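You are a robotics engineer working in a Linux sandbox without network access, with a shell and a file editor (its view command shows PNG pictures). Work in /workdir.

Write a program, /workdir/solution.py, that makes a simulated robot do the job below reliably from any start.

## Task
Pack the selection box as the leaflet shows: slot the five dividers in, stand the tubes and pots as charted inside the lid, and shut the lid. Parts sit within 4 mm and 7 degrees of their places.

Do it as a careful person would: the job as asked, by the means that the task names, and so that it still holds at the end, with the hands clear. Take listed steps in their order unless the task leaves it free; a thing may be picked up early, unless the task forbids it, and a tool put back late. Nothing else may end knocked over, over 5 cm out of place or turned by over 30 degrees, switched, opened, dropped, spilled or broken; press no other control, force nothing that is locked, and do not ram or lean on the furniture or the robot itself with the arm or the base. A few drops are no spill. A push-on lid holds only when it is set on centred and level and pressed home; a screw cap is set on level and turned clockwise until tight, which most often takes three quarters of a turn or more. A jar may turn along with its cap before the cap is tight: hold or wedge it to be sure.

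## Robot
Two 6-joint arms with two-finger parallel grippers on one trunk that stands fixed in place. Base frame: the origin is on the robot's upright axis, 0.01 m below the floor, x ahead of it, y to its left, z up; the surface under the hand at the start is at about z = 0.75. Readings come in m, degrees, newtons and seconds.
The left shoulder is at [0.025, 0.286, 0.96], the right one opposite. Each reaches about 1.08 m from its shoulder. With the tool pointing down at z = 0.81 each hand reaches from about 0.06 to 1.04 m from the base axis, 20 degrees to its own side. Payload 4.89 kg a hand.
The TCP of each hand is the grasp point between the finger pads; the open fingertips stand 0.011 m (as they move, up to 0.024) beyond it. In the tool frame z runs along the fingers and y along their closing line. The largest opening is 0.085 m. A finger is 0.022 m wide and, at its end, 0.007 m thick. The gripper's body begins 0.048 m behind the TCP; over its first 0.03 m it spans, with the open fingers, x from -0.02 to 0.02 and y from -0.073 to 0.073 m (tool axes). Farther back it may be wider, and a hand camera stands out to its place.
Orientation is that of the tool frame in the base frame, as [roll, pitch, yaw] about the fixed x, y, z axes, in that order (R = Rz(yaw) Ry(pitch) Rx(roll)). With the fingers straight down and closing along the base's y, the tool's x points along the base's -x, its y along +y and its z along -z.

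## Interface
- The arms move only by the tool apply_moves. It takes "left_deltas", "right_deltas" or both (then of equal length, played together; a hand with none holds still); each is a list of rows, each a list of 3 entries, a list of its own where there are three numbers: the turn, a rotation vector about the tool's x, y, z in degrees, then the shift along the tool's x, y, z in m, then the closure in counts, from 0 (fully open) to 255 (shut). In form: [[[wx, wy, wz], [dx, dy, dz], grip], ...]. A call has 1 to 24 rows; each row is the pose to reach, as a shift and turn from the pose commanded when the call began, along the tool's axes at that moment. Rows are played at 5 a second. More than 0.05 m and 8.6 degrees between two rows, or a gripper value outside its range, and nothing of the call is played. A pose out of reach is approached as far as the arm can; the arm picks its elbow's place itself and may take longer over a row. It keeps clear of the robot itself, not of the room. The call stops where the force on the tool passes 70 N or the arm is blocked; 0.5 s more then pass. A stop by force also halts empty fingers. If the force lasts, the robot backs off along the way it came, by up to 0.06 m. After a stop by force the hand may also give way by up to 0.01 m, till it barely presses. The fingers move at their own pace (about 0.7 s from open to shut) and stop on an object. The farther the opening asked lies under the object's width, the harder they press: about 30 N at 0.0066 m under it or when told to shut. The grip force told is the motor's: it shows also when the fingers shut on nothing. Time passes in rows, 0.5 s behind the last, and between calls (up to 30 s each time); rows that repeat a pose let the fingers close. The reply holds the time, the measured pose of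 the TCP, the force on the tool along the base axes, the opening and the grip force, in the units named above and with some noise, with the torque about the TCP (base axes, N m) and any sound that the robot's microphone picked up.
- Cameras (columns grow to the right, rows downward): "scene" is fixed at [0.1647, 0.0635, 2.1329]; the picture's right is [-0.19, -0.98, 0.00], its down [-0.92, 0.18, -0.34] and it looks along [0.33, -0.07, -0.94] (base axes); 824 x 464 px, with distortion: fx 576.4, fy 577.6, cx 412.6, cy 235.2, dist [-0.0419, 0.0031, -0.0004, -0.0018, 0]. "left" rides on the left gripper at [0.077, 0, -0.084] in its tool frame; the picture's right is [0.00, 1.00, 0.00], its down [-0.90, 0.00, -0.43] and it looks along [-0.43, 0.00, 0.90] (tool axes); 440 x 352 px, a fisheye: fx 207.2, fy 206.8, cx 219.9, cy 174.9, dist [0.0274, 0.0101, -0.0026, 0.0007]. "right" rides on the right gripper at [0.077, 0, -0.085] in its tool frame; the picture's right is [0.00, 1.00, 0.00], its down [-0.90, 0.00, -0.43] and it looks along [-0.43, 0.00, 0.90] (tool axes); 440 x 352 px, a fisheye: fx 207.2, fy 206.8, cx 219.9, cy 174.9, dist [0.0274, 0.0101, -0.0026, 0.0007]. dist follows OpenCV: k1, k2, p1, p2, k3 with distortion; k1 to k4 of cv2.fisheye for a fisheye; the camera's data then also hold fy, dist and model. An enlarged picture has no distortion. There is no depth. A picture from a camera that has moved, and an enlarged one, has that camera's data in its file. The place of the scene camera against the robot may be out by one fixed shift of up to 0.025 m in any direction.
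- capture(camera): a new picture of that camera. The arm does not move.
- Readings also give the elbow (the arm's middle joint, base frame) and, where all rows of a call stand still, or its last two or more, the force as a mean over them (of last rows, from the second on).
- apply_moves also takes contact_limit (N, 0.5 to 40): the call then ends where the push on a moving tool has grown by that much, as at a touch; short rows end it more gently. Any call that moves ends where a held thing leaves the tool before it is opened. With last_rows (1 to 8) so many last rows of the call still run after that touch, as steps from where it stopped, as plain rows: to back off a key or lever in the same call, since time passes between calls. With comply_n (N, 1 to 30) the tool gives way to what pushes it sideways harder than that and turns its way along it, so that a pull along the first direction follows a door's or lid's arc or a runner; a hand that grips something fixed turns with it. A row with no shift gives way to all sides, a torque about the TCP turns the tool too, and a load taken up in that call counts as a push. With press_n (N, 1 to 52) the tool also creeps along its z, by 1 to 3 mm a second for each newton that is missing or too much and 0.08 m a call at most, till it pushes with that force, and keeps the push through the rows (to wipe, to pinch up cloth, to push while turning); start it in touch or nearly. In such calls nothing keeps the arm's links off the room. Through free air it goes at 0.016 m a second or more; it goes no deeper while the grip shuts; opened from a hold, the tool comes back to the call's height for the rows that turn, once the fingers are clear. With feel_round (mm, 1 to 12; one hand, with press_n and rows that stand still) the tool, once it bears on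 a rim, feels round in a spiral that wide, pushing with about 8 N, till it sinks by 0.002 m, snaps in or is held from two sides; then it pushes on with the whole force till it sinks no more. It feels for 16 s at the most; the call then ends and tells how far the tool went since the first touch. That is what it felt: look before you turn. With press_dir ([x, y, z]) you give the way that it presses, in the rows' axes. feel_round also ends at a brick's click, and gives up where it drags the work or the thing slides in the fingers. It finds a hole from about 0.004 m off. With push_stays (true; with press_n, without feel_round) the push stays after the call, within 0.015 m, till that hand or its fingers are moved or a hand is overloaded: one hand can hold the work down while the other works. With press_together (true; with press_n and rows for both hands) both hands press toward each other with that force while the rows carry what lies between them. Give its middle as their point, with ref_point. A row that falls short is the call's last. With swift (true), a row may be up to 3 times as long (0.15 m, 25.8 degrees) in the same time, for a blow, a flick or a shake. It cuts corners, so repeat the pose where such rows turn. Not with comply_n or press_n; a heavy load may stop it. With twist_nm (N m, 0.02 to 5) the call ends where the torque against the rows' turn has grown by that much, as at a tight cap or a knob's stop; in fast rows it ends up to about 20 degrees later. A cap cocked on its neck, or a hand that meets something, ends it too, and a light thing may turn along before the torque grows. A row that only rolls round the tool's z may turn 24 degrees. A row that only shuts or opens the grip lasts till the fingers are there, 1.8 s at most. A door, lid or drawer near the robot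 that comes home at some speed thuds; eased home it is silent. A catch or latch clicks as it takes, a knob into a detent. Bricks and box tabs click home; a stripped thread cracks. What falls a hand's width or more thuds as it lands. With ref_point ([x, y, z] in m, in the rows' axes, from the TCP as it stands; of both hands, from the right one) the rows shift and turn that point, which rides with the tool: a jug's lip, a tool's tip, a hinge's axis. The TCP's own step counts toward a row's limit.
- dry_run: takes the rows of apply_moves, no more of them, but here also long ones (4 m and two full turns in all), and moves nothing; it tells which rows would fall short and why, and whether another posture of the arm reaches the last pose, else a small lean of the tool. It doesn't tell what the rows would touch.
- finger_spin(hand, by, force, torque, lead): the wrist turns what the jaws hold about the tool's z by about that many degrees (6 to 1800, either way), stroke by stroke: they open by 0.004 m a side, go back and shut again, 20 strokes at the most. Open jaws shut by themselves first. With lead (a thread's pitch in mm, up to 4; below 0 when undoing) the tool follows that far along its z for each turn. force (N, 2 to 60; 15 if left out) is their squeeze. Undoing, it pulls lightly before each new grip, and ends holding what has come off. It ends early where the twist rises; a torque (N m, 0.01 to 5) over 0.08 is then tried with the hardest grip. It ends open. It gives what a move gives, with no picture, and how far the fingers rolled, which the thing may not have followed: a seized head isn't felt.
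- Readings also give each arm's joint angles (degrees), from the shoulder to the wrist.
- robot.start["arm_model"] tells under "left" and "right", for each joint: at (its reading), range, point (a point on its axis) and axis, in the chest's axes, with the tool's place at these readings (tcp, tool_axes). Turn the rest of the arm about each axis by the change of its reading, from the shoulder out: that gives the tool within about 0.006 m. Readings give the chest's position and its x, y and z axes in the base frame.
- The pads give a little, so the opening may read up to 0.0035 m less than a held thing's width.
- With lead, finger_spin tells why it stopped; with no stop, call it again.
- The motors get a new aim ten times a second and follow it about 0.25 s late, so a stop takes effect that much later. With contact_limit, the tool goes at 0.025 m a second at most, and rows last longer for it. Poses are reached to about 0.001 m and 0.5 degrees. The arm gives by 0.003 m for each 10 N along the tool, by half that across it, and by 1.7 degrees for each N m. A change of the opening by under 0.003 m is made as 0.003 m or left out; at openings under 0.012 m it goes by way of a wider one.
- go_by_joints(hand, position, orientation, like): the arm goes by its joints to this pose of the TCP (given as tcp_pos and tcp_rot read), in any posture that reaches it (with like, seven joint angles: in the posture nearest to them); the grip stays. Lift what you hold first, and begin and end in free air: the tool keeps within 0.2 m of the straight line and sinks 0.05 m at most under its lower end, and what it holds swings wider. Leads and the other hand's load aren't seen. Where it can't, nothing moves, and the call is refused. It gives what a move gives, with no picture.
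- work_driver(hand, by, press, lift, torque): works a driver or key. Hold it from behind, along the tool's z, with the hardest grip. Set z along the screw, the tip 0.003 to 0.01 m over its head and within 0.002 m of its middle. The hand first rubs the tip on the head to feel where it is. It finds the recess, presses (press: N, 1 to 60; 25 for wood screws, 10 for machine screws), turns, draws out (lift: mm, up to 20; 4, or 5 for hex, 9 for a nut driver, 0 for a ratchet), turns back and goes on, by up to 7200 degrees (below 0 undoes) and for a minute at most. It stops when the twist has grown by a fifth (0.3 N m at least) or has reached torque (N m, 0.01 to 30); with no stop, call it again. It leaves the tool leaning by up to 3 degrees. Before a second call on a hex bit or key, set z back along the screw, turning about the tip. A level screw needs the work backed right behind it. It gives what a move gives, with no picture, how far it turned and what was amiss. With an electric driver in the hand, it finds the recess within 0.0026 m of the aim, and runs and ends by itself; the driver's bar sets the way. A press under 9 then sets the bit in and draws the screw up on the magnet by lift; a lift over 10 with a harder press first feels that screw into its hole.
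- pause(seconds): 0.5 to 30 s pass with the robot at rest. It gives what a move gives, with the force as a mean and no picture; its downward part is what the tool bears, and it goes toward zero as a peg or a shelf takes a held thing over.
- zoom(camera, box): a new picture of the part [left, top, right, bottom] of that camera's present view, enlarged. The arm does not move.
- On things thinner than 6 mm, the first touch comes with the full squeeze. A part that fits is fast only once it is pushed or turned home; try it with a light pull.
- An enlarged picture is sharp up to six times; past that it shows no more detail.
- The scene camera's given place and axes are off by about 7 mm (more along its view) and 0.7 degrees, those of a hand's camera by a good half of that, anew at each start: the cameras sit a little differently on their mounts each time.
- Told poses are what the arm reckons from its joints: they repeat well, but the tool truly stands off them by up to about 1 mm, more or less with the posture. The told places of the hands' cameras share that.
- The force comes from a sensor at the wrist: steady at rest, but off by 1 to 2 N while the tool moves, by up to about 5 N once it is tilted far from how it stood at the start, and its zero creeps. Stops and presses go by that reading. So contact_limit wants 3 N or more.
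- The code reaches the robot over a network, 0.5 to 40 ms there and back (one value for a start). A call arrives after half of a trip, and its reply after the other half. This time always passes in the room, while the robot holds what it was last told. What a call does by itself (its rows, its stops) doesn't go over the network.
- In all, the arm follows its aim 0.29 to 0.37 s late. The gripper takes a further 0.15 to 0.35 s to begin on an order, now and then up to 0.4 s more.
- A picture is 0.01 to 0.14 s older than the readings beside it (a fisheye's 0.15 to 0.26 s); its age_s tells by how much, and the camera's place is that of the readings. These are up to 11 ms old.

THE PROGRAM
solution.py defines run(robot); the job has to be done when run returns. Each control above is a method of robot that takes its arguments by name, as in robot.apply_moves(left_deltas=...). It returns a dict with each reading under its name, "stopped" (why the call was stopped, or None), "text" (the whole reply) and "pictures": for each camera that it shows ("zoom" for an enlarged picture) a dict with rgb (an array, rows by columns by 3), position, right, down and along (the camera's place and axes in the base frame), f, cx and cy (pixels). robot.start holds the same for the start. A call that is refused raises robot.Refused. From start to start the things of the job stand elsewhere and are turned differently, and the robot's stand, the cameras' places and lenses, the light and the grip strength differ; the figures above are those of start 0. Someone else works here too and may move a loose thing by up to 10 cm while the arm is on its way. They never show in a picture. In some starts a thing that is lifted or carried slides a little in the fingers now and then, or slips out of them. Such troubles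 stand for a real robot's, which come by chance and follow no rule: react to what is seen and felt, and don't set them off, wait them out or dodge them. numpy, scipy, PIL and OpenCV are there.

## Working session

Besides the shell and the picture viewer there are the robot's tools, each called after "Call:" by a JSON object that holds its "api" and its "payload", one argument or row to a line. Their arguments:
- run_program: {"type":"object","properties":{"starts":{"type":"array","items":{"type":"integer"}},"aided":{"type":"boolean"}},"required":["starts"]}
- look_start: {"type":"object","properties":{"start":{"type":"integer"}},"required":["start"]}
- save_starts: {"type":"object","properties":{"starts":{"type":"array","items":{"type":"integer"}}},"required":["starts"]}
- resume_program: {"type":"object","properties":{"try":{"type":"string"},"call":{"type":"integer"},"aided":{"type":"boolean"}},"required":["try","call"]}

Start 0 reads:
time: 0.0
left_tcp_pos: [0.5378, 0.158, 1.0799]
left_tcp_rot: [180.0, 0.0, -180.0]
left_ft_force: [0.0, 0.0, 0.0]
left_torque: [0.0, 0.0, 0.0]
left_gripper_width: 0.0852
left_finger_force: 0.0
left_joint angles: [14.5, 5.6, 0.0, 93.4, 98.9, 90.0, 14.5]
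left_elbow: [0.0978, 0.403, 1.3831]
right_tcp_pos: [0.5343, -0.2627, 1.0018]
right_tcp_rot: [-180.0, 0.0, -180.0]
right_ft_force: [0.0, 0.0, 0.0]
right_torque: [0.0, 0.0, 0.0]
right_gripper_width: 0.0852
right_finger_force: 0.0
right_joint angles: [2.8, 2.1, 0.0, 109.0, 111.1, 90.0, 2.7]
right_elbow: [0.0751, -0.4121, 1.3851]
chest position: [0.0, -0.0, 0.9599]
chest axes: [[1.0, 0.0, 0.0], [0.0, 1.0, 0.0], [0.0, 0.0, 1.0]]
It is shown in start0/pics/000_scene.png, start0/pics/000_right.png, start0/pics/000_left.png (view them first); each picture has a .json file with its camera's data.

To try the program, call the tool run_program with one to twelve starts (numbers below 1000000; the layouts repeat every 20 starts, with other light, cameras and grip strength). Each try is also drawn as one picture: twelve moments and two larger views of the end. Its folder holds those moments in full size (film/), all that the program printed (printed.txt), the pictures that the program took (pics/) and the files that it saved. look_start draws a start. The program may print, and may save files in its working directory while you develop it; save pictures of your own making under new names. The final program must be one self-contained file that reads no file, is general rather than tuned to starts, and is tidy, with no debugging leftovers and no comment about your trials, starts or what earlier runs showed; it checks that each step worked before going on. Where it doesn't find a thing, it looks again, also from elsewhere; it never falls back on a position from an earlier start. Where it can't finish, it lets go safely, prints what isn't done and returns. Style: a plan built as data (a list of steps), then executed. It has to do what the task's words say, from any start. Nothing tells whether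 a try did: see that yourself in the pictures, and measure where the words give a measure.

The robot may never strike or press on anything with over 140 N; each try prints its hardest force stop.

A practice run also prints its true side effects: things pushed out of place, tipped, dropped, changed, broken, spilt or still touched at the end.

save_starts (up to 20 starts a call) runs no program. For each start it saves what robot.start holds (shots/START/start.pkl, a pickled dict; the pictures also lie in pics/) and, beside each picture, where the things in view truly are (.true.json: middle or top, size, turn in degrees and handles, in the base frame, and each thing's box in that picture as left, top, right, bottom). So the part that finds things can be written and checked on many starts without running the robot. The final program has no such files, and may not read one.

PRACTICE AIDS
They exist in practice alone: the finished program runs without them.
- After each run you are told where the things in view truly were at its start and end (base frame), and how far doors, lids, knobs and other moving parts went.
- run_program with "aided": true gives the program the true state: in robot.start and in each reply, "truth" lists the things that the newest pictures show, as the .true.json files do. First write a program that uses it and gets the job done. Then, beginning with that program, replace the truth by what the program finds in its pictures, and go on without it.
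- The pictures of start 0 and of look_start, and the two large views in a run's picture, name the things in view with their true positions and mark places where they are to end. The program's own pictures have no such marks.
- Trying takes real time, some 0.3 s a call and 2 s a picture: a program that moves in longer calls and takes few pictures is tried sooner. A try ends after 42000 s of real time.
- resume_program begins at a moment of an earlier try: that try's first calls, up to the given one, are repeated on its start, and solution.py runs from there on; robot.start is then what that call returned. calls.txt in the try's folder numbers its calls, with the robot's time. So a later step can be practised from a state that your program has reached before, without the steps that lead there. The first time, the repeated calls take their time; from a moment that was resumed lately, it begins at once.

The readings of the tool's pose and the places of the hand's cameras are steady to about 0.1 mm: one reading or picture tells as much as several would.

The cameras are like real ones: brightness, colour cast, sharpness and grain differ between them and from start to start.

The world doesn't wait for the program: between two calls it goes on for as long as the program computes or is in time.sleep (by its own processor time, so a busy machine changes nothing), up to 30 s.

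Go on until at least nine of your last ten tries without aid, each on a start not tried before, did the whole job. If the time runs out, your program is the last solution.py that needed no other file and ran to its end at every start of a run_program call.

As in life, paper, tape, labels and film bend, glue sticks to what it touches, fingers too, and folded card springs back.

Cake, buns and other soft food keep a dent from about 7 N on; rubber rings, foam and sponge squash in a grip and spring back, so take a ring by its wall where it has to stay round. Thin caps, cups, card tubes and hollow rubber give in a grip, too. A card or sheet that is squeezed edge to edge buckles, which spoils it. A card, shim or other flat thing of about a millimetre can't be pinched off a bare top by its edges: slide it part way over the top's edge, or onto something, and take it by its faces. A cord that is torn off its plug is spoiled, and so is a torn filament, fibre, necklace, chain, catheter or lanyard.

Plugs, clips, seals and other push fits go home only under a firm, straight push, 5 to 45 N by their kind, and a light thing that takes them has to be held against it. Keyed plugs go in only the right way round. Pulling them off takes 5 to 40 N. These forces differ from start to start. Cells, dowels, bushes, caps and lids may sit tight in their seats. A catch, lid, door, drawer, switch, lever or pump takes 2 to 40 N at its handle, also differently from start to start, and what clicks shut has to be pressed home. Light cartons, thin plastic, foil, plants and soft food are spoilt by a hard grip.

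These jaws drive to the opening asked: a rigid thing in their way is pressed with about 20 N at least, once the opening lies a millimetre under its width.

```bash
cd /workdir; ls -laR . | head -50; cat start0/pics/*.json; nproc; free -g; python3 -c "import cv2, scipy, numpy; print(cv2.__version__, scipy.__version__, numpy.__version__)"
```

```text
.:
total 16
drwxr-xr-x  4 agent agent 4096 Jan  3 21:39 .
drwxr-xr-x 22 root  root  4096 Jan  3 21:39 ..
drwxr-xr-x  2 agent agent 4096 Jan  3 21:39 pics
drwxr-xr-x  3 agent agent 4096 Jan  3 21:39 start0

./pics:
total 8
drwxr-xr-x 2 agent agent 4096 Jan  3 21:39 .
drwxr-xr-x 4 agent agent 4096 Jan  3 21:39 ..

./start0:
total 12
drwxr-xr-x 3 agent agent 4096 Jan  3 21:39 .
drwxr-xr-x 4 agent agent 4096 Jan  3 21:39 ..
drwxr-xr-x 2 agent agent 4096 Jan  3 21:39 pics

./start0/pics:
total 1064
drwxr-xr-x 2 agent agent   4096 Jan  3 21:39 .
drwxr-xr-x 3 agent agent   4096 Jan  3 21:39 ..
-rw-r--r-- 1 agent agent    272 Jan  1  1970 000_left.json
-rw-r--r-- 1 agent agent 220854 Jan  1  1970 000_left.png
-rw-r--r-- 1 agent agent    269 Jan  1  1970 000_right.json
-rw-r--r-- 1 agent agent 221156 Jan  1  1970 000_right.png
-rw-r--r-- 1 agent agent    278 Jan  1  1970 000_scene.json
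-rw-r--r-- 1 agent agent 623517 Jan  1  1970 000_scene.png
{"position": [0.4623, 0.1584, 1.1653], "right": [-0.0004, 1.0, 0.0011], "down": [0.9023, -0.0001, 0.4311], "along": [0.4311, 0.0011, -0.9023], "f": 207.2, "cx": 219.9, "cy": 174.9, "fy": 206.8, "dist": [0.0274, 0.0101, -0.0026, 0.0007], "model": "fisheye", "age_s": 0.225}{"position": [0.4567, -0.2641, 1.0859], "right": [-0.0007, 1.0, 0.0015], "down": [0.9022, 0.0, 0.4313], "along": [0.4313, 0.0017, -0.9022], "f": 207.2, "cx": 219.9, "cy": 174.9, "fy": 206.8, "dist": [0.0274, 0.0101, -0.0026, 0.0007], "model": "fisheye", "age_s": 0.192}{"position": [0.1647, 0.0635, 2.1329], "right": [-0.1924, -0.9813, 0.0], "down": [-0.9236, 0.1811, -0.3378], "along": [0.3315, -0.065, -0.9412], "f": 576.4, "cx": 412.6, "cy": 235.2, "fy": 577.6, "dist": [-0.0419, 0.0031, -0.0004, -0.0018, 0], "model": "radial", "age_s": 0.038}2
               total        used        free      shared  buff/cache   available
Mem:               3           0           3           0           0           3
Swap:              0           0           0
4.12.0 1.16.1 2.3.5
```

View /workdir/start0/pics/000_scene.png

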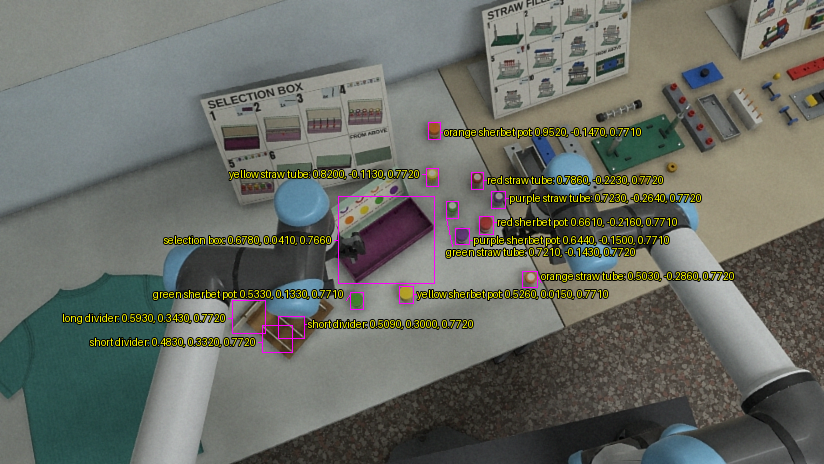

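View /workdir/start0/pics/000_right.png

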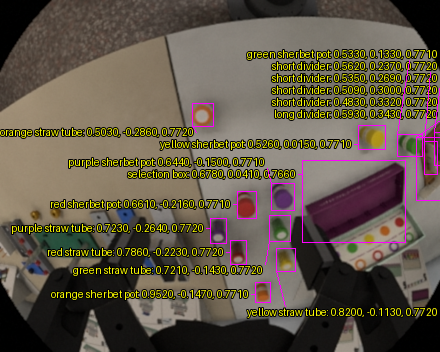

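View /workdir/start0/pics/000_left.png

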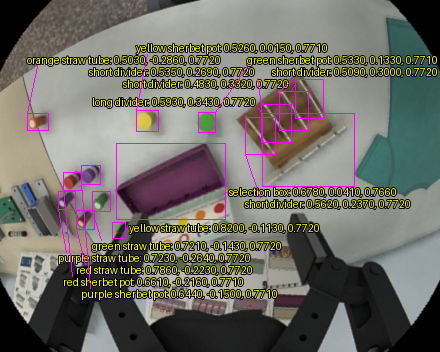

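Call:
{"api": "save_starts", "payload": {
  "starts": [0,1,2,3,4,5,6,7]
}}

```text
shots/0: start.pkl, pics/000_scene.true.json, pics/000_right.true.json, pics/000_left.true.json
shots/1: start.pkl, pics/000_scene.true.json, pics/000_right.true.json, pics/000_left.true.json
shots/2: start.pkl, pics/000_scene.true.json, pics/000_right.true.json, pics/000_left.true.json
shots/3: start.pkl, pics/000_scene.true.json, pics/000_right.true.json, pics/000_left.true.json
shots/4: start.pkl, pics/000_scene.true.json, pics/000_right.true.json, pics/000_left.true.json
shots/5: start.pkl, pics/000_scene.true.json, pics/000_right.true.json, pics/000_left.true.json
shots/6: start.pkl, pics/000_scene.true.json, pics/000_right.true.json, pics/000_left.true.json
shots/7: start.pkl, pics/000_scene.true.json, pics/000_right.true.json, pics/000_left.true.json
```

Call:
{"api": "save_starts", "payload": {
  "starts": [8,9,10,11,12,13,14,15,16,17,18,19]
}}

```text
shots/8: start.pkl, pics/000_scene.true.json, pics/000_right.true.json, pics/000_left.true.json
shots/9: start.pkl, pics/000_scene.true.json, pics/000_right.true.json, pics/000_left.true.json
shots/10: start.pkl, pics/000_scene.true.json, pics/000_right.true.json, pics/000_left.true.json
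shots/11: start.pkl, pics/000_scene.true.json, pics/000_right.true.json, pics/000_left.true.json
shots/12: start.pkl, pics/000_scene.true.json, pics/000_right.true.json, pics/000_left.true.json
shots/13: start.pkl, pics/000_scene.true.json, pics/000_right.true.json, pics/000_left.true.json
shots/14: start.pkl, pics/000_scene.true.json, pics/000_right.true.json, pics/000_left.true.json
shots/15: start.pkl, pics/000_scene.true.json, pics/000_right.true.json, pics/000_left.true.json
shots/16: start.pkl, pics/000_scene.true.json, pics/000_right.true.json, pics/000_left.true.json
shots/17: start.pkl, pics/000_scene.true.json, pics/000_right.true.json, pics/000_left.true.json
shots/18: start.pkl, pics/000_scene.true.json, pics/000_right.true.json, pics/000_left.true.json
shots/19: start.pkl, pics/000_scene.true.json, pics/000_right.true.json, pics/000_left.true.json
```

```bash
cd /workdir; ls shots/0 shots/0/pics; cat shots/0/pics/000_left.true.json; echo; python3 -c "
import pickle
d=pickle.load(open('shots/0/start.pkl','rb'))
for k,v in d.items():
    if k=='pictures':
        for c,p in v.items(): print(c,{a:(b if a!='rgb' else b.shape) for a,b in p.items()})
    else: print(k,repr(v))
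"
```

```text
shots/0:
pics
start.pkl

shots/0/pics:
000_left.json
000_left.png
000_left.true.json
000_right.json
000_right.png
000_right.true.json
000_scene.json
000_scene.png
000_scene.true.json
{"time_s": 0.0, "things": [{"name": "selection box", "centre": [0.678, 0.041, 0.766], "size": [0.238, 0.097, 0.032], "yaw": -65.0, "tilt": 0, "foot_top_z": [0.75, 0.782], "box": [116, 143, 225, 219]}, {"name": "long divider", "centre": [0.593, 0.343, 0.772], "size": [0.231, 0.003, 0.028], "yaw": -50.0, "tilt": 0, "foot_top_z": [0.758, 0.786], "box": [262, 113, 354, 186]}, {"name": "short divider", "centre": [0.483, 0.332, 0.772], "size": [0.09, 0.003, 0.028], "yaw": 40.0, "tilt": 0, "foot_top_z": [0.758, 0.786], "box": [295, 79, 323, 118]}, {"name": "short divider", "centre": [0.509, 0.3, 0.772], "size": [0.09, 0.003, 0.028], "yaw": 40.0, "tilt": 0, "foot_top_z": [0.758, 0.786], "box": [279, 91, 308, 130]}, {"name": "short divider", "centre": [0.535, 0.269, 0.772], "size": [0.09, 0.003, 0.028], "yaw": 40.0, "tilt": 0, "foot_top_z": [0.758, 0.786], "box": [261, 104, 291, 142]}, {"name": "short divider", "centre": [0.562, 0.237, 0.772], "size": [0.09, 0.003, 0.028], "yaw": 40.0, "tilt": 0, "foot_top_z": [0.758, 0.786], "box": [245, 117, 275, 154]}, {"name": "green straw tube", "centre": [0.721, -0.143, 0.772], "size": [0.029, 0.029, 0.044], "yaw": -11.0, "tilt": 0, "foot_top_z": [0.75, 0.794], "box": [92, 191, 110, 211]}, {"name": "purple straw tube", "centre": [0.723, -0.264, 0.772], "size": [0.029, 0.029, 0.044], "yaw": 171.0, "tilt": 0, "foot_top_z": [0.75, 0.794], "box": [58, 191, 75, 209]}, {"name": "red straw tube", "centre": [0.786, -0.223, 0.772], "size": [0.029, 0.029, 0.044], "yaw": 132.0, "tilt": 0, "foot_top_z": [0.75, 0.794], "box": [76, 210, 94, 229]}, {"name": "orange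 straw tube", "centre": [0.503, -0.286, 0.772], "size": [0.029, 0.029, 0.044], "yaw": -143.0, "tilt": 0, "foot_top_z": [0.75, 0.794], "box": [27, 113, 48, 130]}, {"name": "yellow straw tube", "centre": [0.82, -0.113, 0.772], "size": [0.029, 0.029, 0.044], "yaw": -83.0, "tilt": 0, "foot_top_z": [0.75, 0.794], "box": [112, 222, 125, 238]}, {"name": "red sherbet pot", "centre": [0.661, -0.216, 0.771], "size": [0.033, 0.033, 0.043], "yaw": -73.0, "tilt": 0, "foot_top_z": [0.75, 0.793], "box": [63, 172, 81, 190]}, {"name": "orange sherbet pot", "centre": [0.952, -0.147, 0.771], "size": [0.033, 0.033, 0.043], "yaw": -155.0, "tilt": 0, "foot_top_z": [0.75, 0.793]}, {"name": "yellow sherbet pot", "centre": [0.526, 0.015, 0.771], "size": [0.033, 0.033, 0.043], "yaw": -107.0, "tilt": 0, "foot_top_z": [0.75, 0.793], "box": [136, 110, 158, 131]}, {"name": "green sherbet pot", "centre": [0.533, 0.133, 0.771], "size": [0.033, 0.033, 0.043], "yaw": -134.0, "tilt": 0, "foot_top_z": [0.75, 0.793], "box": [198, 112, 215, 132]}, {"name": "purple sherbet pot", "centre": [0.644, -0.15, 0.771], "size": [0.033, 0.033, 0.043], "yaw": 120.0, "tilt": 0, "foot_top_z": [0.75, 0.793], "box": [81, 165, 100, 184]}]}
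stopped None
text 'time: 0.0\nleft_tcp_pos: [0.5378, 0.158, 1.0799]\nleft_tcp_rot: [180.0, 0.0, -180.0]\nleft_ft_force: [0.0, 0.0, 0.0]\nleft_torque: [0.0, 0.0, 0.0]\nleft_gripper_width: 0.0852\nleft_finger_force: 0.0\nleft_joint angles: [14.5, 5.6, 0.0, 93.4, 98.9, 90.0, 14.5]\nleft_elbow: [0.0978, 0.403, 1.3831]\nright_tcp_pos: [0.5343, -0.2627, 1.0018]\nright_tcp_rot: [-180.0, 0.0, -180.0]\nright_ft_force: [0.0, 0.0, 0.0]\nright_torque: [0.0, 0.0, 0.0]\nright_gripper_width: 0.0852\nright_finger_force: 0.0\nright_joint angles: [2.8, 2.1, 0.0, 109.0, 111.1, 90.0, 2.7]\nright_elbow: [0.0751, -0.4121, 1.3851]\nchest position: [0.0, -0.0, 0.9599]\nchest axes: [[1.0, 0.0, 0.0], [0.0, 1.0, 0.0], [0.0, 0.0, 1.0]]'
time 0.0
left_tcp_pos [0.5378, 0.158, 1.0799]
left_tcp_rot [180.0, 0.0, -180.0]
left_ft_force [0.0, 0.0, 0.0]
left_torque [0.0, 0.0, 0.0]
left_gripper_width 0.0852
left_finger_force 0.0
left_joint angles [14.5, 5.6, 0.0, 93.4, 98.9, 90.0, 14.5]
left_elbow [0.0978, 0.403, 1.3831]
right_tcp_pos [0.5343, -0.2627, 1.0018]
right_tcp_rot [-180.0, 0.0, -180.0]
right_ft_force [0.0, 0.0, 0.0]
right_torque [0.0, 0.0, 0.0]
right_gripper_width 0.0852
right_finger_force 0.0
right_joint angles [2.8, 2.1, 0.0, 109.0, 111.1, 90.0, 2.7]
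right_elbow [0.0751, -0.4121, 1.3851]
chest position [0.0, -0.0, 0.9599]
chest axes [[1.0, 0.0, 0.0], [0.0, 1.0, 0.0], [0.0, 0.0, 1.0]]
scene {'position': array([0.1647, 0.0635, 2.1329]), 'right': array([-0.1924, -0.9813,  0.    ]), 'down': array([-0.9236,  0.1811, -0.3378]), 'along': array([ 0.3315, -0.065 , -0.9412]), 'f': 576.4, 'cx': 412.6, 'cy': 235.2, 'fy': 577.6, 'dist': array([-0.0419,  0.0031, -0.0004, -0.0018,  0.    ]), 'model': 'radial', 'age_s': 0.038, 'rgb': (464, 824, 3)}
right {'position': array([ 0.4567, -0.2641,  1.0859]), 'right': array([-7.0e-04,  1.0e+00,  1.5e-03]), 'down': array([0.9022, 0.    , 0.4313]), 'along': array([ 0.4313,  0.0017, -0.9022]), 'f': 207.2, 'cx': 219.9, 'cy': 174.9, 'fy': 206.8, 'dist': array([ 0.0274,  0.0101, -0.0026,  0.0007]), 'model': 'fisheye', 'age_s': 0.192, 'rgb': (352, 440, 3)}
left {'position': array([0.4623, 0.1584, 1.1653]), 'right': array([-4.0e-04,  1.0e+00,  1.1e-03]), 'down': array([ 9.023e-01, -1.000e-04,  4.311e-01]), 'along': array([ 0.4311,  0.0011, -0.9023]), 'f': 207.2, 'cx': 219.9, 'cy': 174.9, 'fy': 206.8, 'dist': array([ 0.0274,  0.0101, -0.0026,  0.0007]), 'model': 'fisheye', 'age_s': 0.225, 'rgb': (352, 440, 3)}
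arm_model {'left': {'at': [14.52, 5.55, 0.0, 93.4, 98.95, 90.0, 14.52], 'range': [[-170.0, 170.0], [-95.0, 112.0], [0.0, 0.0], [2.0, 164.0], [-66.0, 273.0], [-170.0, 170.0], [-175.0, 175.0]], 'point': [[0.06, 0.42, 0.0], [0.0254, 0.2864, 0.0], [0.0254, 0.2864, 0.0], [0.0981, 0.4029, 0.423], [0.4729, 0.3059, 0.362], [0.4411, 0.1829, 0.362], [0.5379, 0.1579, 0.262]], 'axis': [[0.0, 0.0, -1.0], [0.2506, 0.9681, 0.0], [0.0, 0.0, 0.0], [0.2506, 0.9681, 0.0], [-0.2506, -0.9681, 0.0], [0.9681, -0.2506, -0.0001], [0.0001, -0.0001, 1.0]], 'slides': [False, False, False, False, False, False, False], 'tcp': [0.5379, 0.1579, 0.12], 'tool_axes': [[-1.0, -0.0001, 0.0001], [-0.0001, 1.0, 0.0001], [-0.0001, 0.0001, -1.0]]}, 'right': {'at': [2.77, 2.07, 0.0, 108.99, 111.06, 89.95, 2.74], 'range': [[-170.0, 170.0], [-95.0, 112.0], [0.0, 0.0], [2.0, 164.0], [-66.0, 273.0], [-170.0, 170.0], [-175.0, 175.0]], 'point': [[0.06, -0.42, 0.0], [0.0533, -0.2822, 0.0], [0.0533, -0.2822, 0.0], [0.075, -0.4123, 0.4247], [0.4404, -0.3946, 0.2839], [0.4342, -0.2677, 0.2839], [0.5341, -0.2628, 0.1839]], 'axis': [[0.0, 0.0, 1.0], [-0.0484, 0.9988, 0.0], [0.0, 0.0, 0.0], [-0.0484, 0.9988, 0.0], [0.0484, -0.9988, 0.0], [-0.9988, -0.0484, -0.0001], [0.0, 0.0008, -1.0]], 'slides': [False, False, False, False, False, False, False], 'tcp': [0.5341, -0.2627, 0.0418], 'tool_axes': [[-1.0, -0.0005, 0.0], [-0.0005, 1.0, 0.0008], [0.0, 0.0008, -1.0]]}}
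```

```bash
cd /workdir; cat > truth.py <<'E'
import json,pickle
def truth(s):
    out={}
    for c in ['scene','left','right']:
        for t in json.load(open(f'shots/{s}/pics/000_{c}.true.json'))['things']:
            out[(t['name'],tuple(t['centre']))]=t
    return list(out.values())
if __name__=='__main__':
  for s in range(20):
    d=pickle.load(open(f'shots/{s}/start.pkl','rb'))
    print('---',s,d['left_tcp_pos'],d['right_tcp_pos'],d['chest position'],d['pictures']['scene']['position'])
    T=truth(s)
    for t in sorted(T,key=lambda t:t['name'].split()[-1]):
        if 'tube' in t['name'] or 'pot' in t['name']: continue
        print('  ',t['name'],t['centre'],t['size'],t['yaw'],t['foot_top_z'],{k:v for k,v in t.items() if k not in('name','centre','size','yaw','tilt','foot_top_z','box')})
    print('   ',[(t['name'].split()[0][:3]+t['name'].split()[-1][0],*t['centre'][:2]) for t in T if 'tube' in t['name'] or 'pot' in t['name']], set((t['name'].split()[-1],*t['size']) for t in T if 'tube' in t['name'] or 'pot' in t['name']))
E
python3 truth.py
python3 -c "
from PIL import Image
for k in range(4):
    W=Image.new('RGB',(824*2,464*3))
    for i in range(6):
        s=k*6+i
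        if s<20: W.paste(Image.open(f'shots/{s}/pics/000_scene.png'),(824*(i%2),464*(i//2)))
    W.save(f'/tmp/sc{k}.png')
"
```

```text
--- 0 [0.5378, 0.158, 1.0799] [0.5343, -0.2627, 1.0018] [0.0, -0.0, 0.9599] [0.1647 0.0635 2.1329]
   selection box [0.678, 0.041, 0.766] [0.238, 0.097, 0.032] -65.0 [0.75, 0.782] {}
   long divider [0.593, 0.343, 0.772] [0.231, 0.003, 0.028] -50.0 [0.758, 0.786] {}
   short divider [0.483, 0.332, 0.772] [0.09, 0.003, 0.028] 40.0 [0.758, 0.786] {}
   short divider [0.509, 0.3, 0.772] [0.09, 0.003, 0.028] 40.0 [0.758, 0.786] {}
   short divider [0.535, 0.269, 0.772] [0.09, 0.003, 0.028] 40.0 [0.758, 0.786] {}
   short divider [0.562, 0.237, 0.772] [0.09, 0.003, 0.028] 40.0 [0.758, 0.786] {}
    [('gret', 0.721, -0.143), ('purt', 0.723, -0.264), ('redt', 0.786, -0.223), ('orat', 0.503, -0.286), ('yelt', 0.82, -0.113), ('redp', 0.661, -0.216), ('orap', 0.952, -0.147), ('yelp', 0.526, 0.015), ('grep', 0.533, 0.133), ('purp', 0.644, -0.15)] {('tube', 0.029, 0.029, 0.044), ('pot', 0.033, 0.033, 0.043)}
--- 1 [0.5879, 0.1872, 1.013] [0.6885, -0.3528, 1.0428] [0.0001, -0.0, 0.9601] [ 0.4915 -0.1327  1.7898]
   selection box [0.779, -0.068, 0.765] [0.238, 0.097, 0.032] -94.0 [0.749, 0.781] {}
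   long divider [0.821, 0.214, 0.771] [0.231, 0.003, 0.028] -84.0 [0.757, 0.785] {}
   short divider [0.723, 0.266, 0.771] [0.09, 0.003, 0.028] 6.0 [0.757, 0.785] {}
   short divider [0.727, 0.226, 0.771] [0.09, 0.003, 0.028] 6.0 [0.757, 0.785] {}
   short divider [0.731, 0.185, 0.771] [0.09, 0.003, 0.028] 6.0 [0.757, 0.785] {}
   short divider [0.735, 0.144, 0.771] [0.09, 0.003, 0.028] 6.0 [0.757, 0.785] {}
   divider holder [0.759, 0.208, 0.757] [0.16, 0.16, 0.016] -84.0 [0.749, 0.765] {}
    [('gret', 0.845, -0.368), ('purt', 0.649, -0.255), ('redt', 0.844, -0.258), ('orat', 0.608, -0.327), ('yelt', 0.924, -0.097), ('redp', 0.953, -0.163), ('orap', 0.895, 0.095), ('yelp', 0.992, -0.305), ('purp', 0.653, -0.004)] {('tube', 0.029, 0.029, 0.044), ('pot', 0.033, 0.033, 0.043)}
--- 2 [0.5752, 0.1746, 1.0674] [0.596, -0.3403, 1.0206] [-0.0001, 0.0001, 0.9599] [ 0.2581 -0.0288  2.1677]
   selection box [0.653, 0.06, 0.761] [0.238, 0.097, 0.032] -79.0 [0.745, 0.777] {}
   long divider [0.547, 0.343, 0.767] [0.231, 0.003, 0.028] -53.0 [0.753, 0.781] {}
   short divider [0.436, 0.336, 0.767] [0.09, 0.003, 0.028] 37.0 [0.753, 0.781] {}
   short divider [0.461, 0.304, 0.767] [0.09, 0.003, 0.028] 37.0 [0.753, 0.781] {}
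   short divider [0.486, 0.271, 0.767] [0.09, 0.003, 0.028] 37.0 [0.753, 0.781] {}
   short divider [0.511, 0.239, 0.767] [0.09, 0.003, 0.028] 37.0 [0.753, 0.781] {}Traceback (most recent call last):
  File "/workdir/truth.py", line 15, in <module>
    print('  ',t['name'],t['centre'],t['size'],t['yaw'],t['foot_top_z'],{k:v for k,v in t.items() if k not in('name','centre','size','yaw','tilt','foot_top_z','box')})
                                     ~^^^^^^^^
KeyError: 'size'
```

View /tmp/sc0.png

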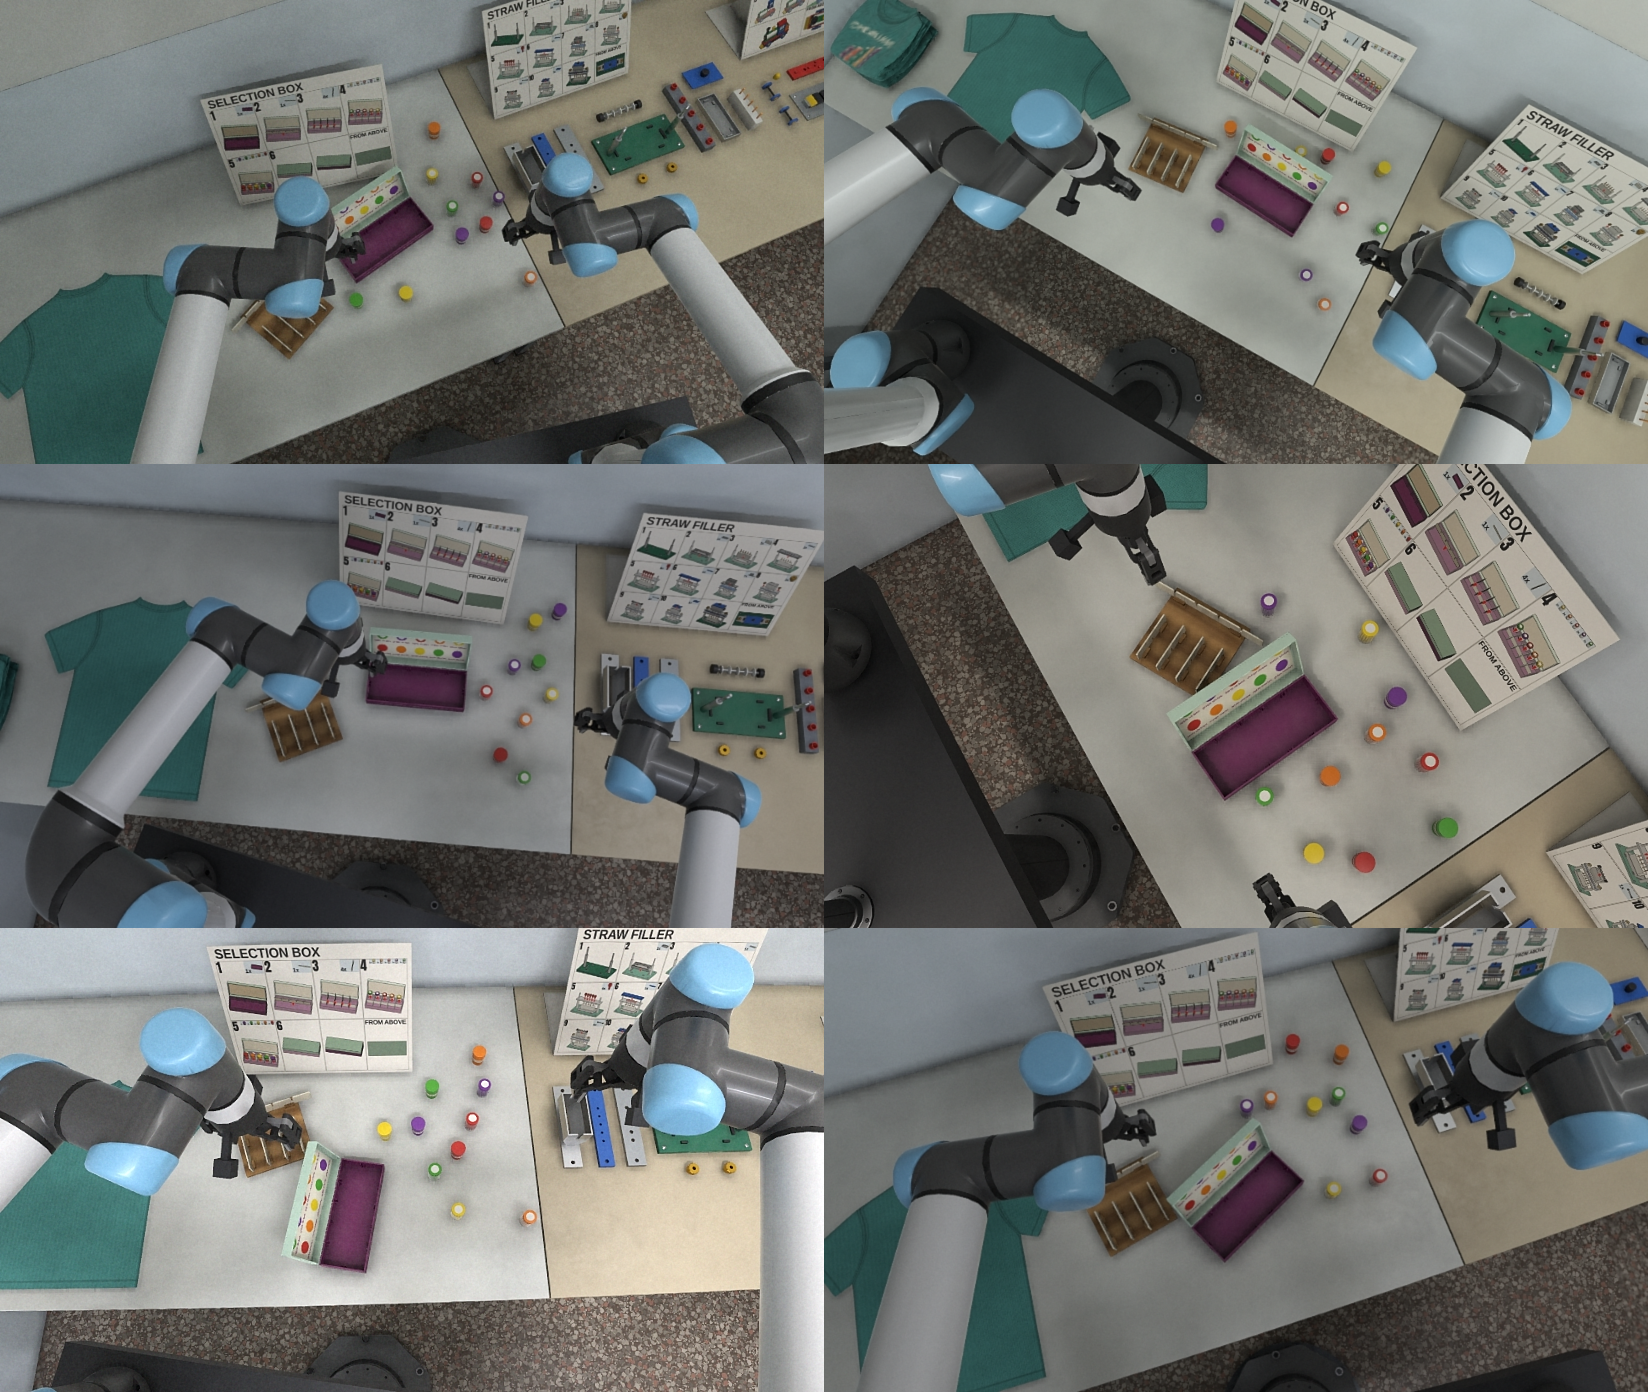

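```bash
cd /workdir; cat > truth.py <<'E'
import json,pickle
def truth(s):
    out={}
    for c in ['scene','left','right']:
        for t in json.load(open(f'shots/{s}/pics/000_{c}.true.json'))['things']:
            out[(t['name'],tuple(t['centre']))]=t
    return list(out.values())
if __name__=='__main__':
  for s in range(20):
    d=pickle.load(open(f'shots/{s}/start.pkl','rb'))
    print('---',s,d['left_tcp_pos'],d['right_tcp_pos'],d['pictures']['scene']['position'],d['pictures']['scene']['f'],d['pictures']['left']['f'],d['pictures']['left']['model'],d['pictures']['left']['rgb'].shape)
    T=truth(s)
    for t in sorted(T,key=lambda t:t['name'].split()[-1]):
        if 'size' not in t: print('  ',t); continue
        if 'tube' in t['name'] or 'pot' in t['name'] or 'short' in t['name']: continue
        print('  ',t['name'],t['centre'],t['size'],t['yaw'])
    print('   ',' '.join('%s %.2f %.2f,'%(t['name'].split()[0][:1]+t['name'].split()[-1][0],*t['centre'][:2]) for t in T if 'size' in t and('tube' in t['name'] or 'pot' in t['name'])))
E
python3 truth.py
```

```text
--- 0 [0.5378, 0.158, 1.0799] [0.5343, -0.2627, 1.0018] [0.1647 0.0635 2.1329] 576.4 207.2 fisheye (352, 440, 3)
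   selection box [0.678, 0.041, 0.766] [0.238, 0.097, 0.032] -65.0
   long divider [0.593, 0.343, 0.772] [0.231, 0.003, 0.028] -50.0
    gt 0.72 -0.14, pt 0.72 -0.26, rt 0.79 -0.22, ot 0.50 -0.29, yt 0.82 -0.11, rp 0.66 -0.22, op 0.95 -0.15, yp 0.53 0.01, gp 0.53 0.13, pp 0.64 -0.15,
--- 1 [0.5879, 0.1872, 1.013] [0.6885, -0.3528, 1.0428] [ 0.4915 -0.1327  1.7898] 402.2 207.2 fisheye (352, 440, 3)
   selection box [0.779, -0.068, 0.765] [0.238, 0.097, 0.032] -94.0
   long divider [0.821, 0.214, 0.771] [0.231, 0.003, 0.028] -84.0
   divider holder [0.759, 0.208, 0.757] [0.16, 0.16, 0.016] -84.0
    gt 0.84 -0.37, pt 0.65 -0.26, rt 0.84 -0.26, ot 0.61 -0.33, yt 0.92 -0.10, rp 0.95 -0.16, op 0.90 0.10, yp 0.99 -0.30, pp 0.65 -0.00,
--- 2 [0.5752, 0.1746, 1.0674] [0.596, -0.3403, 1.0206] [ 0.2581 -0.0288  2.1677] 599.2 207.2 fisheye (352, 440, 3)
   selection box [0.653, 0.06, 0.761] [0.238, 0.097, 0.032] -79.0
   long divider [0.547, 0.343, 0.767] [0.231, 0.003, 0.028] -53.0
   {'name': 'selection box lid', 'centre': [0.735, 0.076, 0.814], 'handles': [[0.749, 0.079, 0.861]], 'moves': 'turns', 'axis': [-0.19, 0.98, 0.0], 'pivot': [0.701, 0.069, 0.777], 'now': 113.4, 'shut_open': [0.0, 112.0], 'box': [351, 174, 449, 241]}
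    gt 0.51 -0.24, pt 0.77 -0.15, rt 0.69 -0.10, ot 0.64 -0.21, yt 0.72 -0.26, rp 0.55 -0.18, yp 0.90 -0.18, gp 0.80 -0.21, pp 0.94 -0.23,
--- 3 [0.5852, 0.1805, 0.9978] [0.4951, -0.3545, 0.9833] [ 0.5007 -0.2229  1.7323] 565.8 207.2 fisheye (352, 440, 3)
   selection box [0.627, -0.108, 0.757] [0.238, 0.097, 0.032] 3.0
   long divider [0.664, 0.139, 0.763] [0.231, 0.003, 0.028] -64.0
    gt 0.57 -0.19, pt 0.76 0.09, rt 0.83 -0.29, ot 0.79 -0.21, yt 0.89 -0.05, rp 0.65 -0.37, op 0.68 -0.22, yp 0.59 -0.31, gp 0.79 -0.40, pp 0.85 -0.17,
--- 4 [0.539, 0.1545, 1.0644] [0.6711, -0.393, 1.0929] [ 0.298  -0.1159  1.772 ] 462.4 207.2 fisheye (352, 440, 3)
   selection box [0.497, 0.032, 0.766] [0.238, 0.097, 0.032] -1.0
   long divider [0.716, 0.283, 0.772] [0.231, 0.003, 0.028] -63.0
    gt 0.61 -0.13, pt 0.84 -0.23, rt 0.75 -0.20, ot 0.53 -0.35, yt 0.53 -0.19, rp 0.67 -0.18, op 0.92 -0.21, yp 0.70 -0.01, gp 0.82 -0.10, pp 0.72 -0.08,
--- 5 [0.6896, 0.25, 0.9806] [0.6009, -0.2695, 1.0701] [0.3895 0.0939 1.7538] 474.3 207.2 fisheye (352, 440, 3)
   selection box [0.588, 0.039, 0.747] [0.238, 0.097, 0.032] -57.0
   long divider [0.704, 0.313, 0.753] [0.231, 0.003, 0.028] -71.0
    gt 0.79 -0.21, pt 0.80 -0.00, rt 0.59 -0.24, ot 0.81 -0.06, yt 0.58 -0.14, rp 0.94 -0.14, op 0.89 -0.24, yp 0.78 -0.15, gp 0.74 0.00, pp 0.71 -0.24,
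--- 6 [0.5804, 0.2255, 0.9967] [0.6853, -0.3324, 1.0103] [ 0.3915 -0.1987  1.7277] 430.5 207.2 fisheye (352, 440, 3)
   selection box [0.622, 0.041, 0.762] [0.238, 0.097, 0.032] 95.0
   long divider [0.709, 0.317, 0.768] [0.231, 0.003, 0.028] -88.0
    gt 0.76 0.08, pt 0.66 -0.22, rt 0.84 0.03, ot 0.73 -0.29, yt 0.66 -0.30, rp 0.83 -0.27, op 0.56 -0.22, yp 0.72 -0.08, gp 0.77 -0.14, pp 0.46 -0.05,
--- 7 [0.4887, 0.275, 1.0559] [0.6666, -0.3509, 1.055] [ 0.5717 -0.1164  1.7595] 490.8 207.2 fisheye (352, 440, 3)
   selection box [0.741, 0.078, 0.754] [0.238, 0.097, 0.032] -76.0
   long divider [0.734, 0.396, 0.76] [0.231, 0.003, 0.028] -48.0
    gt 0.74 -0.26, pt 0.97 0.05, rt 0.81 -0.18, ot 0.72 -0.10, yt 0.92 -0.04, rp 0.66 -0.10, op 0.87 0.06, yp 1.02 -0.08, gp 0.64 0.07, pp 0.86 -0.13,
--- 8 [0.5222, 0.2019, 1.0037] [0.5237, -0.2, 1.0623] [0.5202 0.3576 1.774 ] 503.6 207.2 fisheye (352, 440, 3)
   selection box [0.715, 0.085, 0.749] [0.238, 0.097, 0.032] 53.0
   long divider [0.896, 0.349, 0.755] [0.231, 0.003, 0.028] -104.0
    gt 0.70 -0.14, pt 0.98 -0.19, rt 0.98 -0.24, ot 0.76 -0.16, yt 0.78 -0.21, rp 0.59 -0.10, op 0.60 -0.24, yp 0.86 -0.15, gp 0.89 -0.09, pp 0.86 -0.01,
--- 9 [0.5411, 0.1434, 1.0463] [0.5649, -0.4191, 1.0494] [ 0.3603 -0.1837  1.7218] 462.5 207.2 fisheye (352, 440, 3)
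   selection box [0.753, -0.045, 0.747] [0.238, 0.097, 0.032] -87.0
   long divider [0.792, 0.224, 0.753] [0.231, 0.003, 0.028] -89.0
    gt 0.92 -0.30, pt 0.55 -0.32, rt 0.54 -0.00, ot 0.65 -0.18, yt 0.66 -0.27, rp 0.94 -0.18, op 0.57 -0.15, yp 0.82 -0.22, gp 0.73 -0.23, pp 0.83 -0.28,
--- 10 [0.5831, 0.2938, 1.0724] [0.5874, -0.3227, 1.0844] [ 0.2492 -0.1008  1.7345] 488.2 207.2 fisheye (352, 440, 3)
   selection box [0.569, 0.047, 0.765] [0.238, 0.097, 0.032] -171.0
   long divider [0.564, 0.322, 0.771] [0.231, 0.003, 0.028] -56.0
    gt 0.66 -0.22, pt 0.83 -0.22, rt 0.83 -0.16, ot 0.59 -0.14, yt 0.80 0.01, rp 0.70 -0.11, op 0.51 -0.11, yp 0.56 -0.21, gp 0.62 -0.07, pp 0.74 0.03,
--- 11 [0.5523, 0.2284, 0.9763] [0.6522, -0.3015, 1.0548] [0.4326 0.0429 1.7282] 476.1 207.2 fisheye (352, 440, 3)
   selection box [0.773, 0.111, 0.747] [0.238, 0.097, 0.032] -90.0
   long divider [0.856, 0.36, 0.753] [0.231, 0.003, 0.028] -77.0
   powder hopper [0.842, -0.335, 0.768] [0.208, 0.056, 0.075] 4.0
    gt 0.93 -0.09, pt 0.94 0.19, rt 0.84 -0.08, ot 0.65 -0.05, yt 1.01 -0.12, op 0.75 -0.08, yp 0.90 -0.01, gp 0.67 0.04, pp 0.59 -0.18,
--- 12 [0.6633, 0.3598, 0.9914] [0.5392, -0.1539, 1.0473] [0.1129 0.7222 1.3606] 562.4 207.2 fisheye (352, 440, 3)
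   selection box [0.701, 0.163, 0.764] [0.238, 0.097, 0.032] -83.0
   long divider [0.689, 0.441, 0.77] [0.231, 0.003, 0.028] -102.0
    gt 0.57 0.10, pt 0.87 -0.08, rt 0.82 0.25, ot 0.61 -0.12, yt 0.69 -0.15, rp 0.51 0.07, op 0.81 0.00, yp 0.74 0.01, gp 0.44 -0.08, pp 0.81 -0.14,
--- 13 [0.56, 0.0258, 1.06] [0.6739, -0.4464, 0.9943] [ 0.3684 -0.2142  1.7275] 537.7 207.2 fisheye (352, 440, 3)
   selection box [0.81, -0.246, 0.753] [0.238, 0.097, 0.032] 83.0
   long divider [0.902, 0.038, 0.759] [0.231, 0.003, 0.028] -125.0
    gt 0.76 -0.44, pt 0.50 -0.23, rt 0.45 -0.43, ot 0.47 -0.37, yt 0.71 -0.49, rp 0.64 -0.27, op 0.69 -0.19, yp 0.66 -0.35, gp 0.83 -0.43, pp 0.61 -0.08,
--- 14 [0.5552, 0.0778, 1.0492] [0.6237, -0.4131, 1.0282] [0.4877 0.6086 1.3982] 599.2 207.2 fisheye (352, 440, 3)
   selection box [0.649, -0.015, 0.75] [0.238, 0.097, 0.032] -3.0
   long divider [0.83, 0.171, 0.756] [0.231, 0.003, 0.028] -79.0
    gt 0.53 -0.11, pt 0.70 -0.15, rt 0.88 -0.04, ot 0.57 -0.32, yt 0.64 -0.29, rp 0.69 -0.23, op 0.65 -0.36, yp 0.92 -0.34, gp 0.84 -0.29, pp 0.80 -0.42,
--- 15 [0.6326, 0.2573, 1.0678] [0.674, -0.3168, 1.0276] [ 0.4231 -0.0113  1.7837] 460.5 207.2 fisheye (352, 440, 3)
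   selection box [0.773, -0.093, 0.754] [0.238, 0.097, 0.032] 82.0
   long divider [0.882, 0.214, 0.76] [0.231, 0.003, 0.028] -83.0
    gt 0.60 -0.01, pt 0.81 -0.36, rt 0.90 -0.05, ot 0.94 -0.30, yt 0.78 -0.27, rp 0.90 -0.19, op 0.56 -0.15, yp 0.88 -0.36, gp 0.60 -0.24, pp 0.64 -0.16,
--- 16 [0.6442, 0.351, 0.9914] [0.6136, -0.1888, 1.0795] [0.4286 0.0694 1.7576] 493.8 207.2 fisheye (352, 440, 3)
   selection box [0.708, 0.041, 0.761] [0.238, 0.097, 0.032] 98.0
   long divider [0.666, 0.311, 0.767] [0.231, 0.003, 0.028] -88.0
    gt 0.45 -0.20, pt 0.82 -0.08, rt 0.62 -0.33, ot 0.56 0.07, yt 0.76 -0.21, rp 0.62 -0.22, op 0.58 -0.10, yp 0.82 -0.21, gp 0.83 -0.01, pp 0.82 -0.14,
--- 17 [0.6482, 0.3981, 1.0696] [0.6432, -0.2333, 1.0334] [ 0.1644 -1.6063  2.0681] 599.2 207.2 fisheye (352, 440, 3)
   selection box [0.626, 0.074, 0.758] [0.238, 0.097, 0.032] -79.0
   long divider [0.721, 0.319, 0.764] [0.231, 0.003, 0.028] -91.0
   powder hopper [0.72, -0.403, 0.78] [0.208, 0.056, 0.075] 7.0
    gt 0.51 0.01, pt 0.59 -0.16, rt 0.76 -0.26, ot 0.69 -0.23, yt 0.74 -0.09, rp 0.60 -0.27, yp 0.82 -0.09, gp 0.65 -0.12, pp 0.79 0.10,
--- 18 [0.594, 0.4419, 1.0373] [0.585, -0.1667, 1.0116] [0.1947 0.7456 1.3742] 599.2 207.2 fisheye (352, 440, 3)
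   selection box [0.723, 0.232, 0.754] [0.238, 0.097, 0.032] -82.0
   long divider [0.744, 0.489, 0.76] [0.231, 0.003, 0.028] -109.0
   divider holder [0.686, 0.51, 0.746] [0.16, 0.16, 0.016] -109.0
    gt 0.58 -0.03, rt 0.90 0.06, ot 1.06 0.11, yt 0.60 0.25, rp 0.67 -0.01, op 0.82 0.01, yp 0.80 0.07, gp 0.58 0.18, pp 0.86 -0.07,
--- 19 [0.5516, 0.0988, 1.0675] [0.5718, -0.3726, 1.0797] [ 0.3205 -0.2261  1.7533] 411.0 207.2 fisheye (352, 440, 3)
   selection box [0.635, -0.1, 0.759] [0.238, 0.097, 0.032] -92.0
   long divider [0.704, 0.176, 0.765] [0.231, 0.003, 0.028] -73.0
   divider holder [0.645, 0.158, 0.751] [0.16, 0.16, 0.016] -73.0
   {'name': 'selection box lid', 'centre': [0.718, -0.102, 0.813], 'handles': [[0.731, -0.102, 0.86]], 'moves': 'turns', 'axis': [0.03, 1.0, 0.0], 'pivot': [0.684, -0.101, 0.775], 'now': 112.0, 'shut_open': [0.0, 112.0], 'box': [285, 175, 390, 222]}
    gt 0.74 -0.39, rt 0.54 -0.05, ot 0.42 -0.26, rp 0.66 -0.33, op 0.60 -0.37, yp 0.53 -0.23, gp 0.58 -0.29, pp 0.81 -0.21,
```

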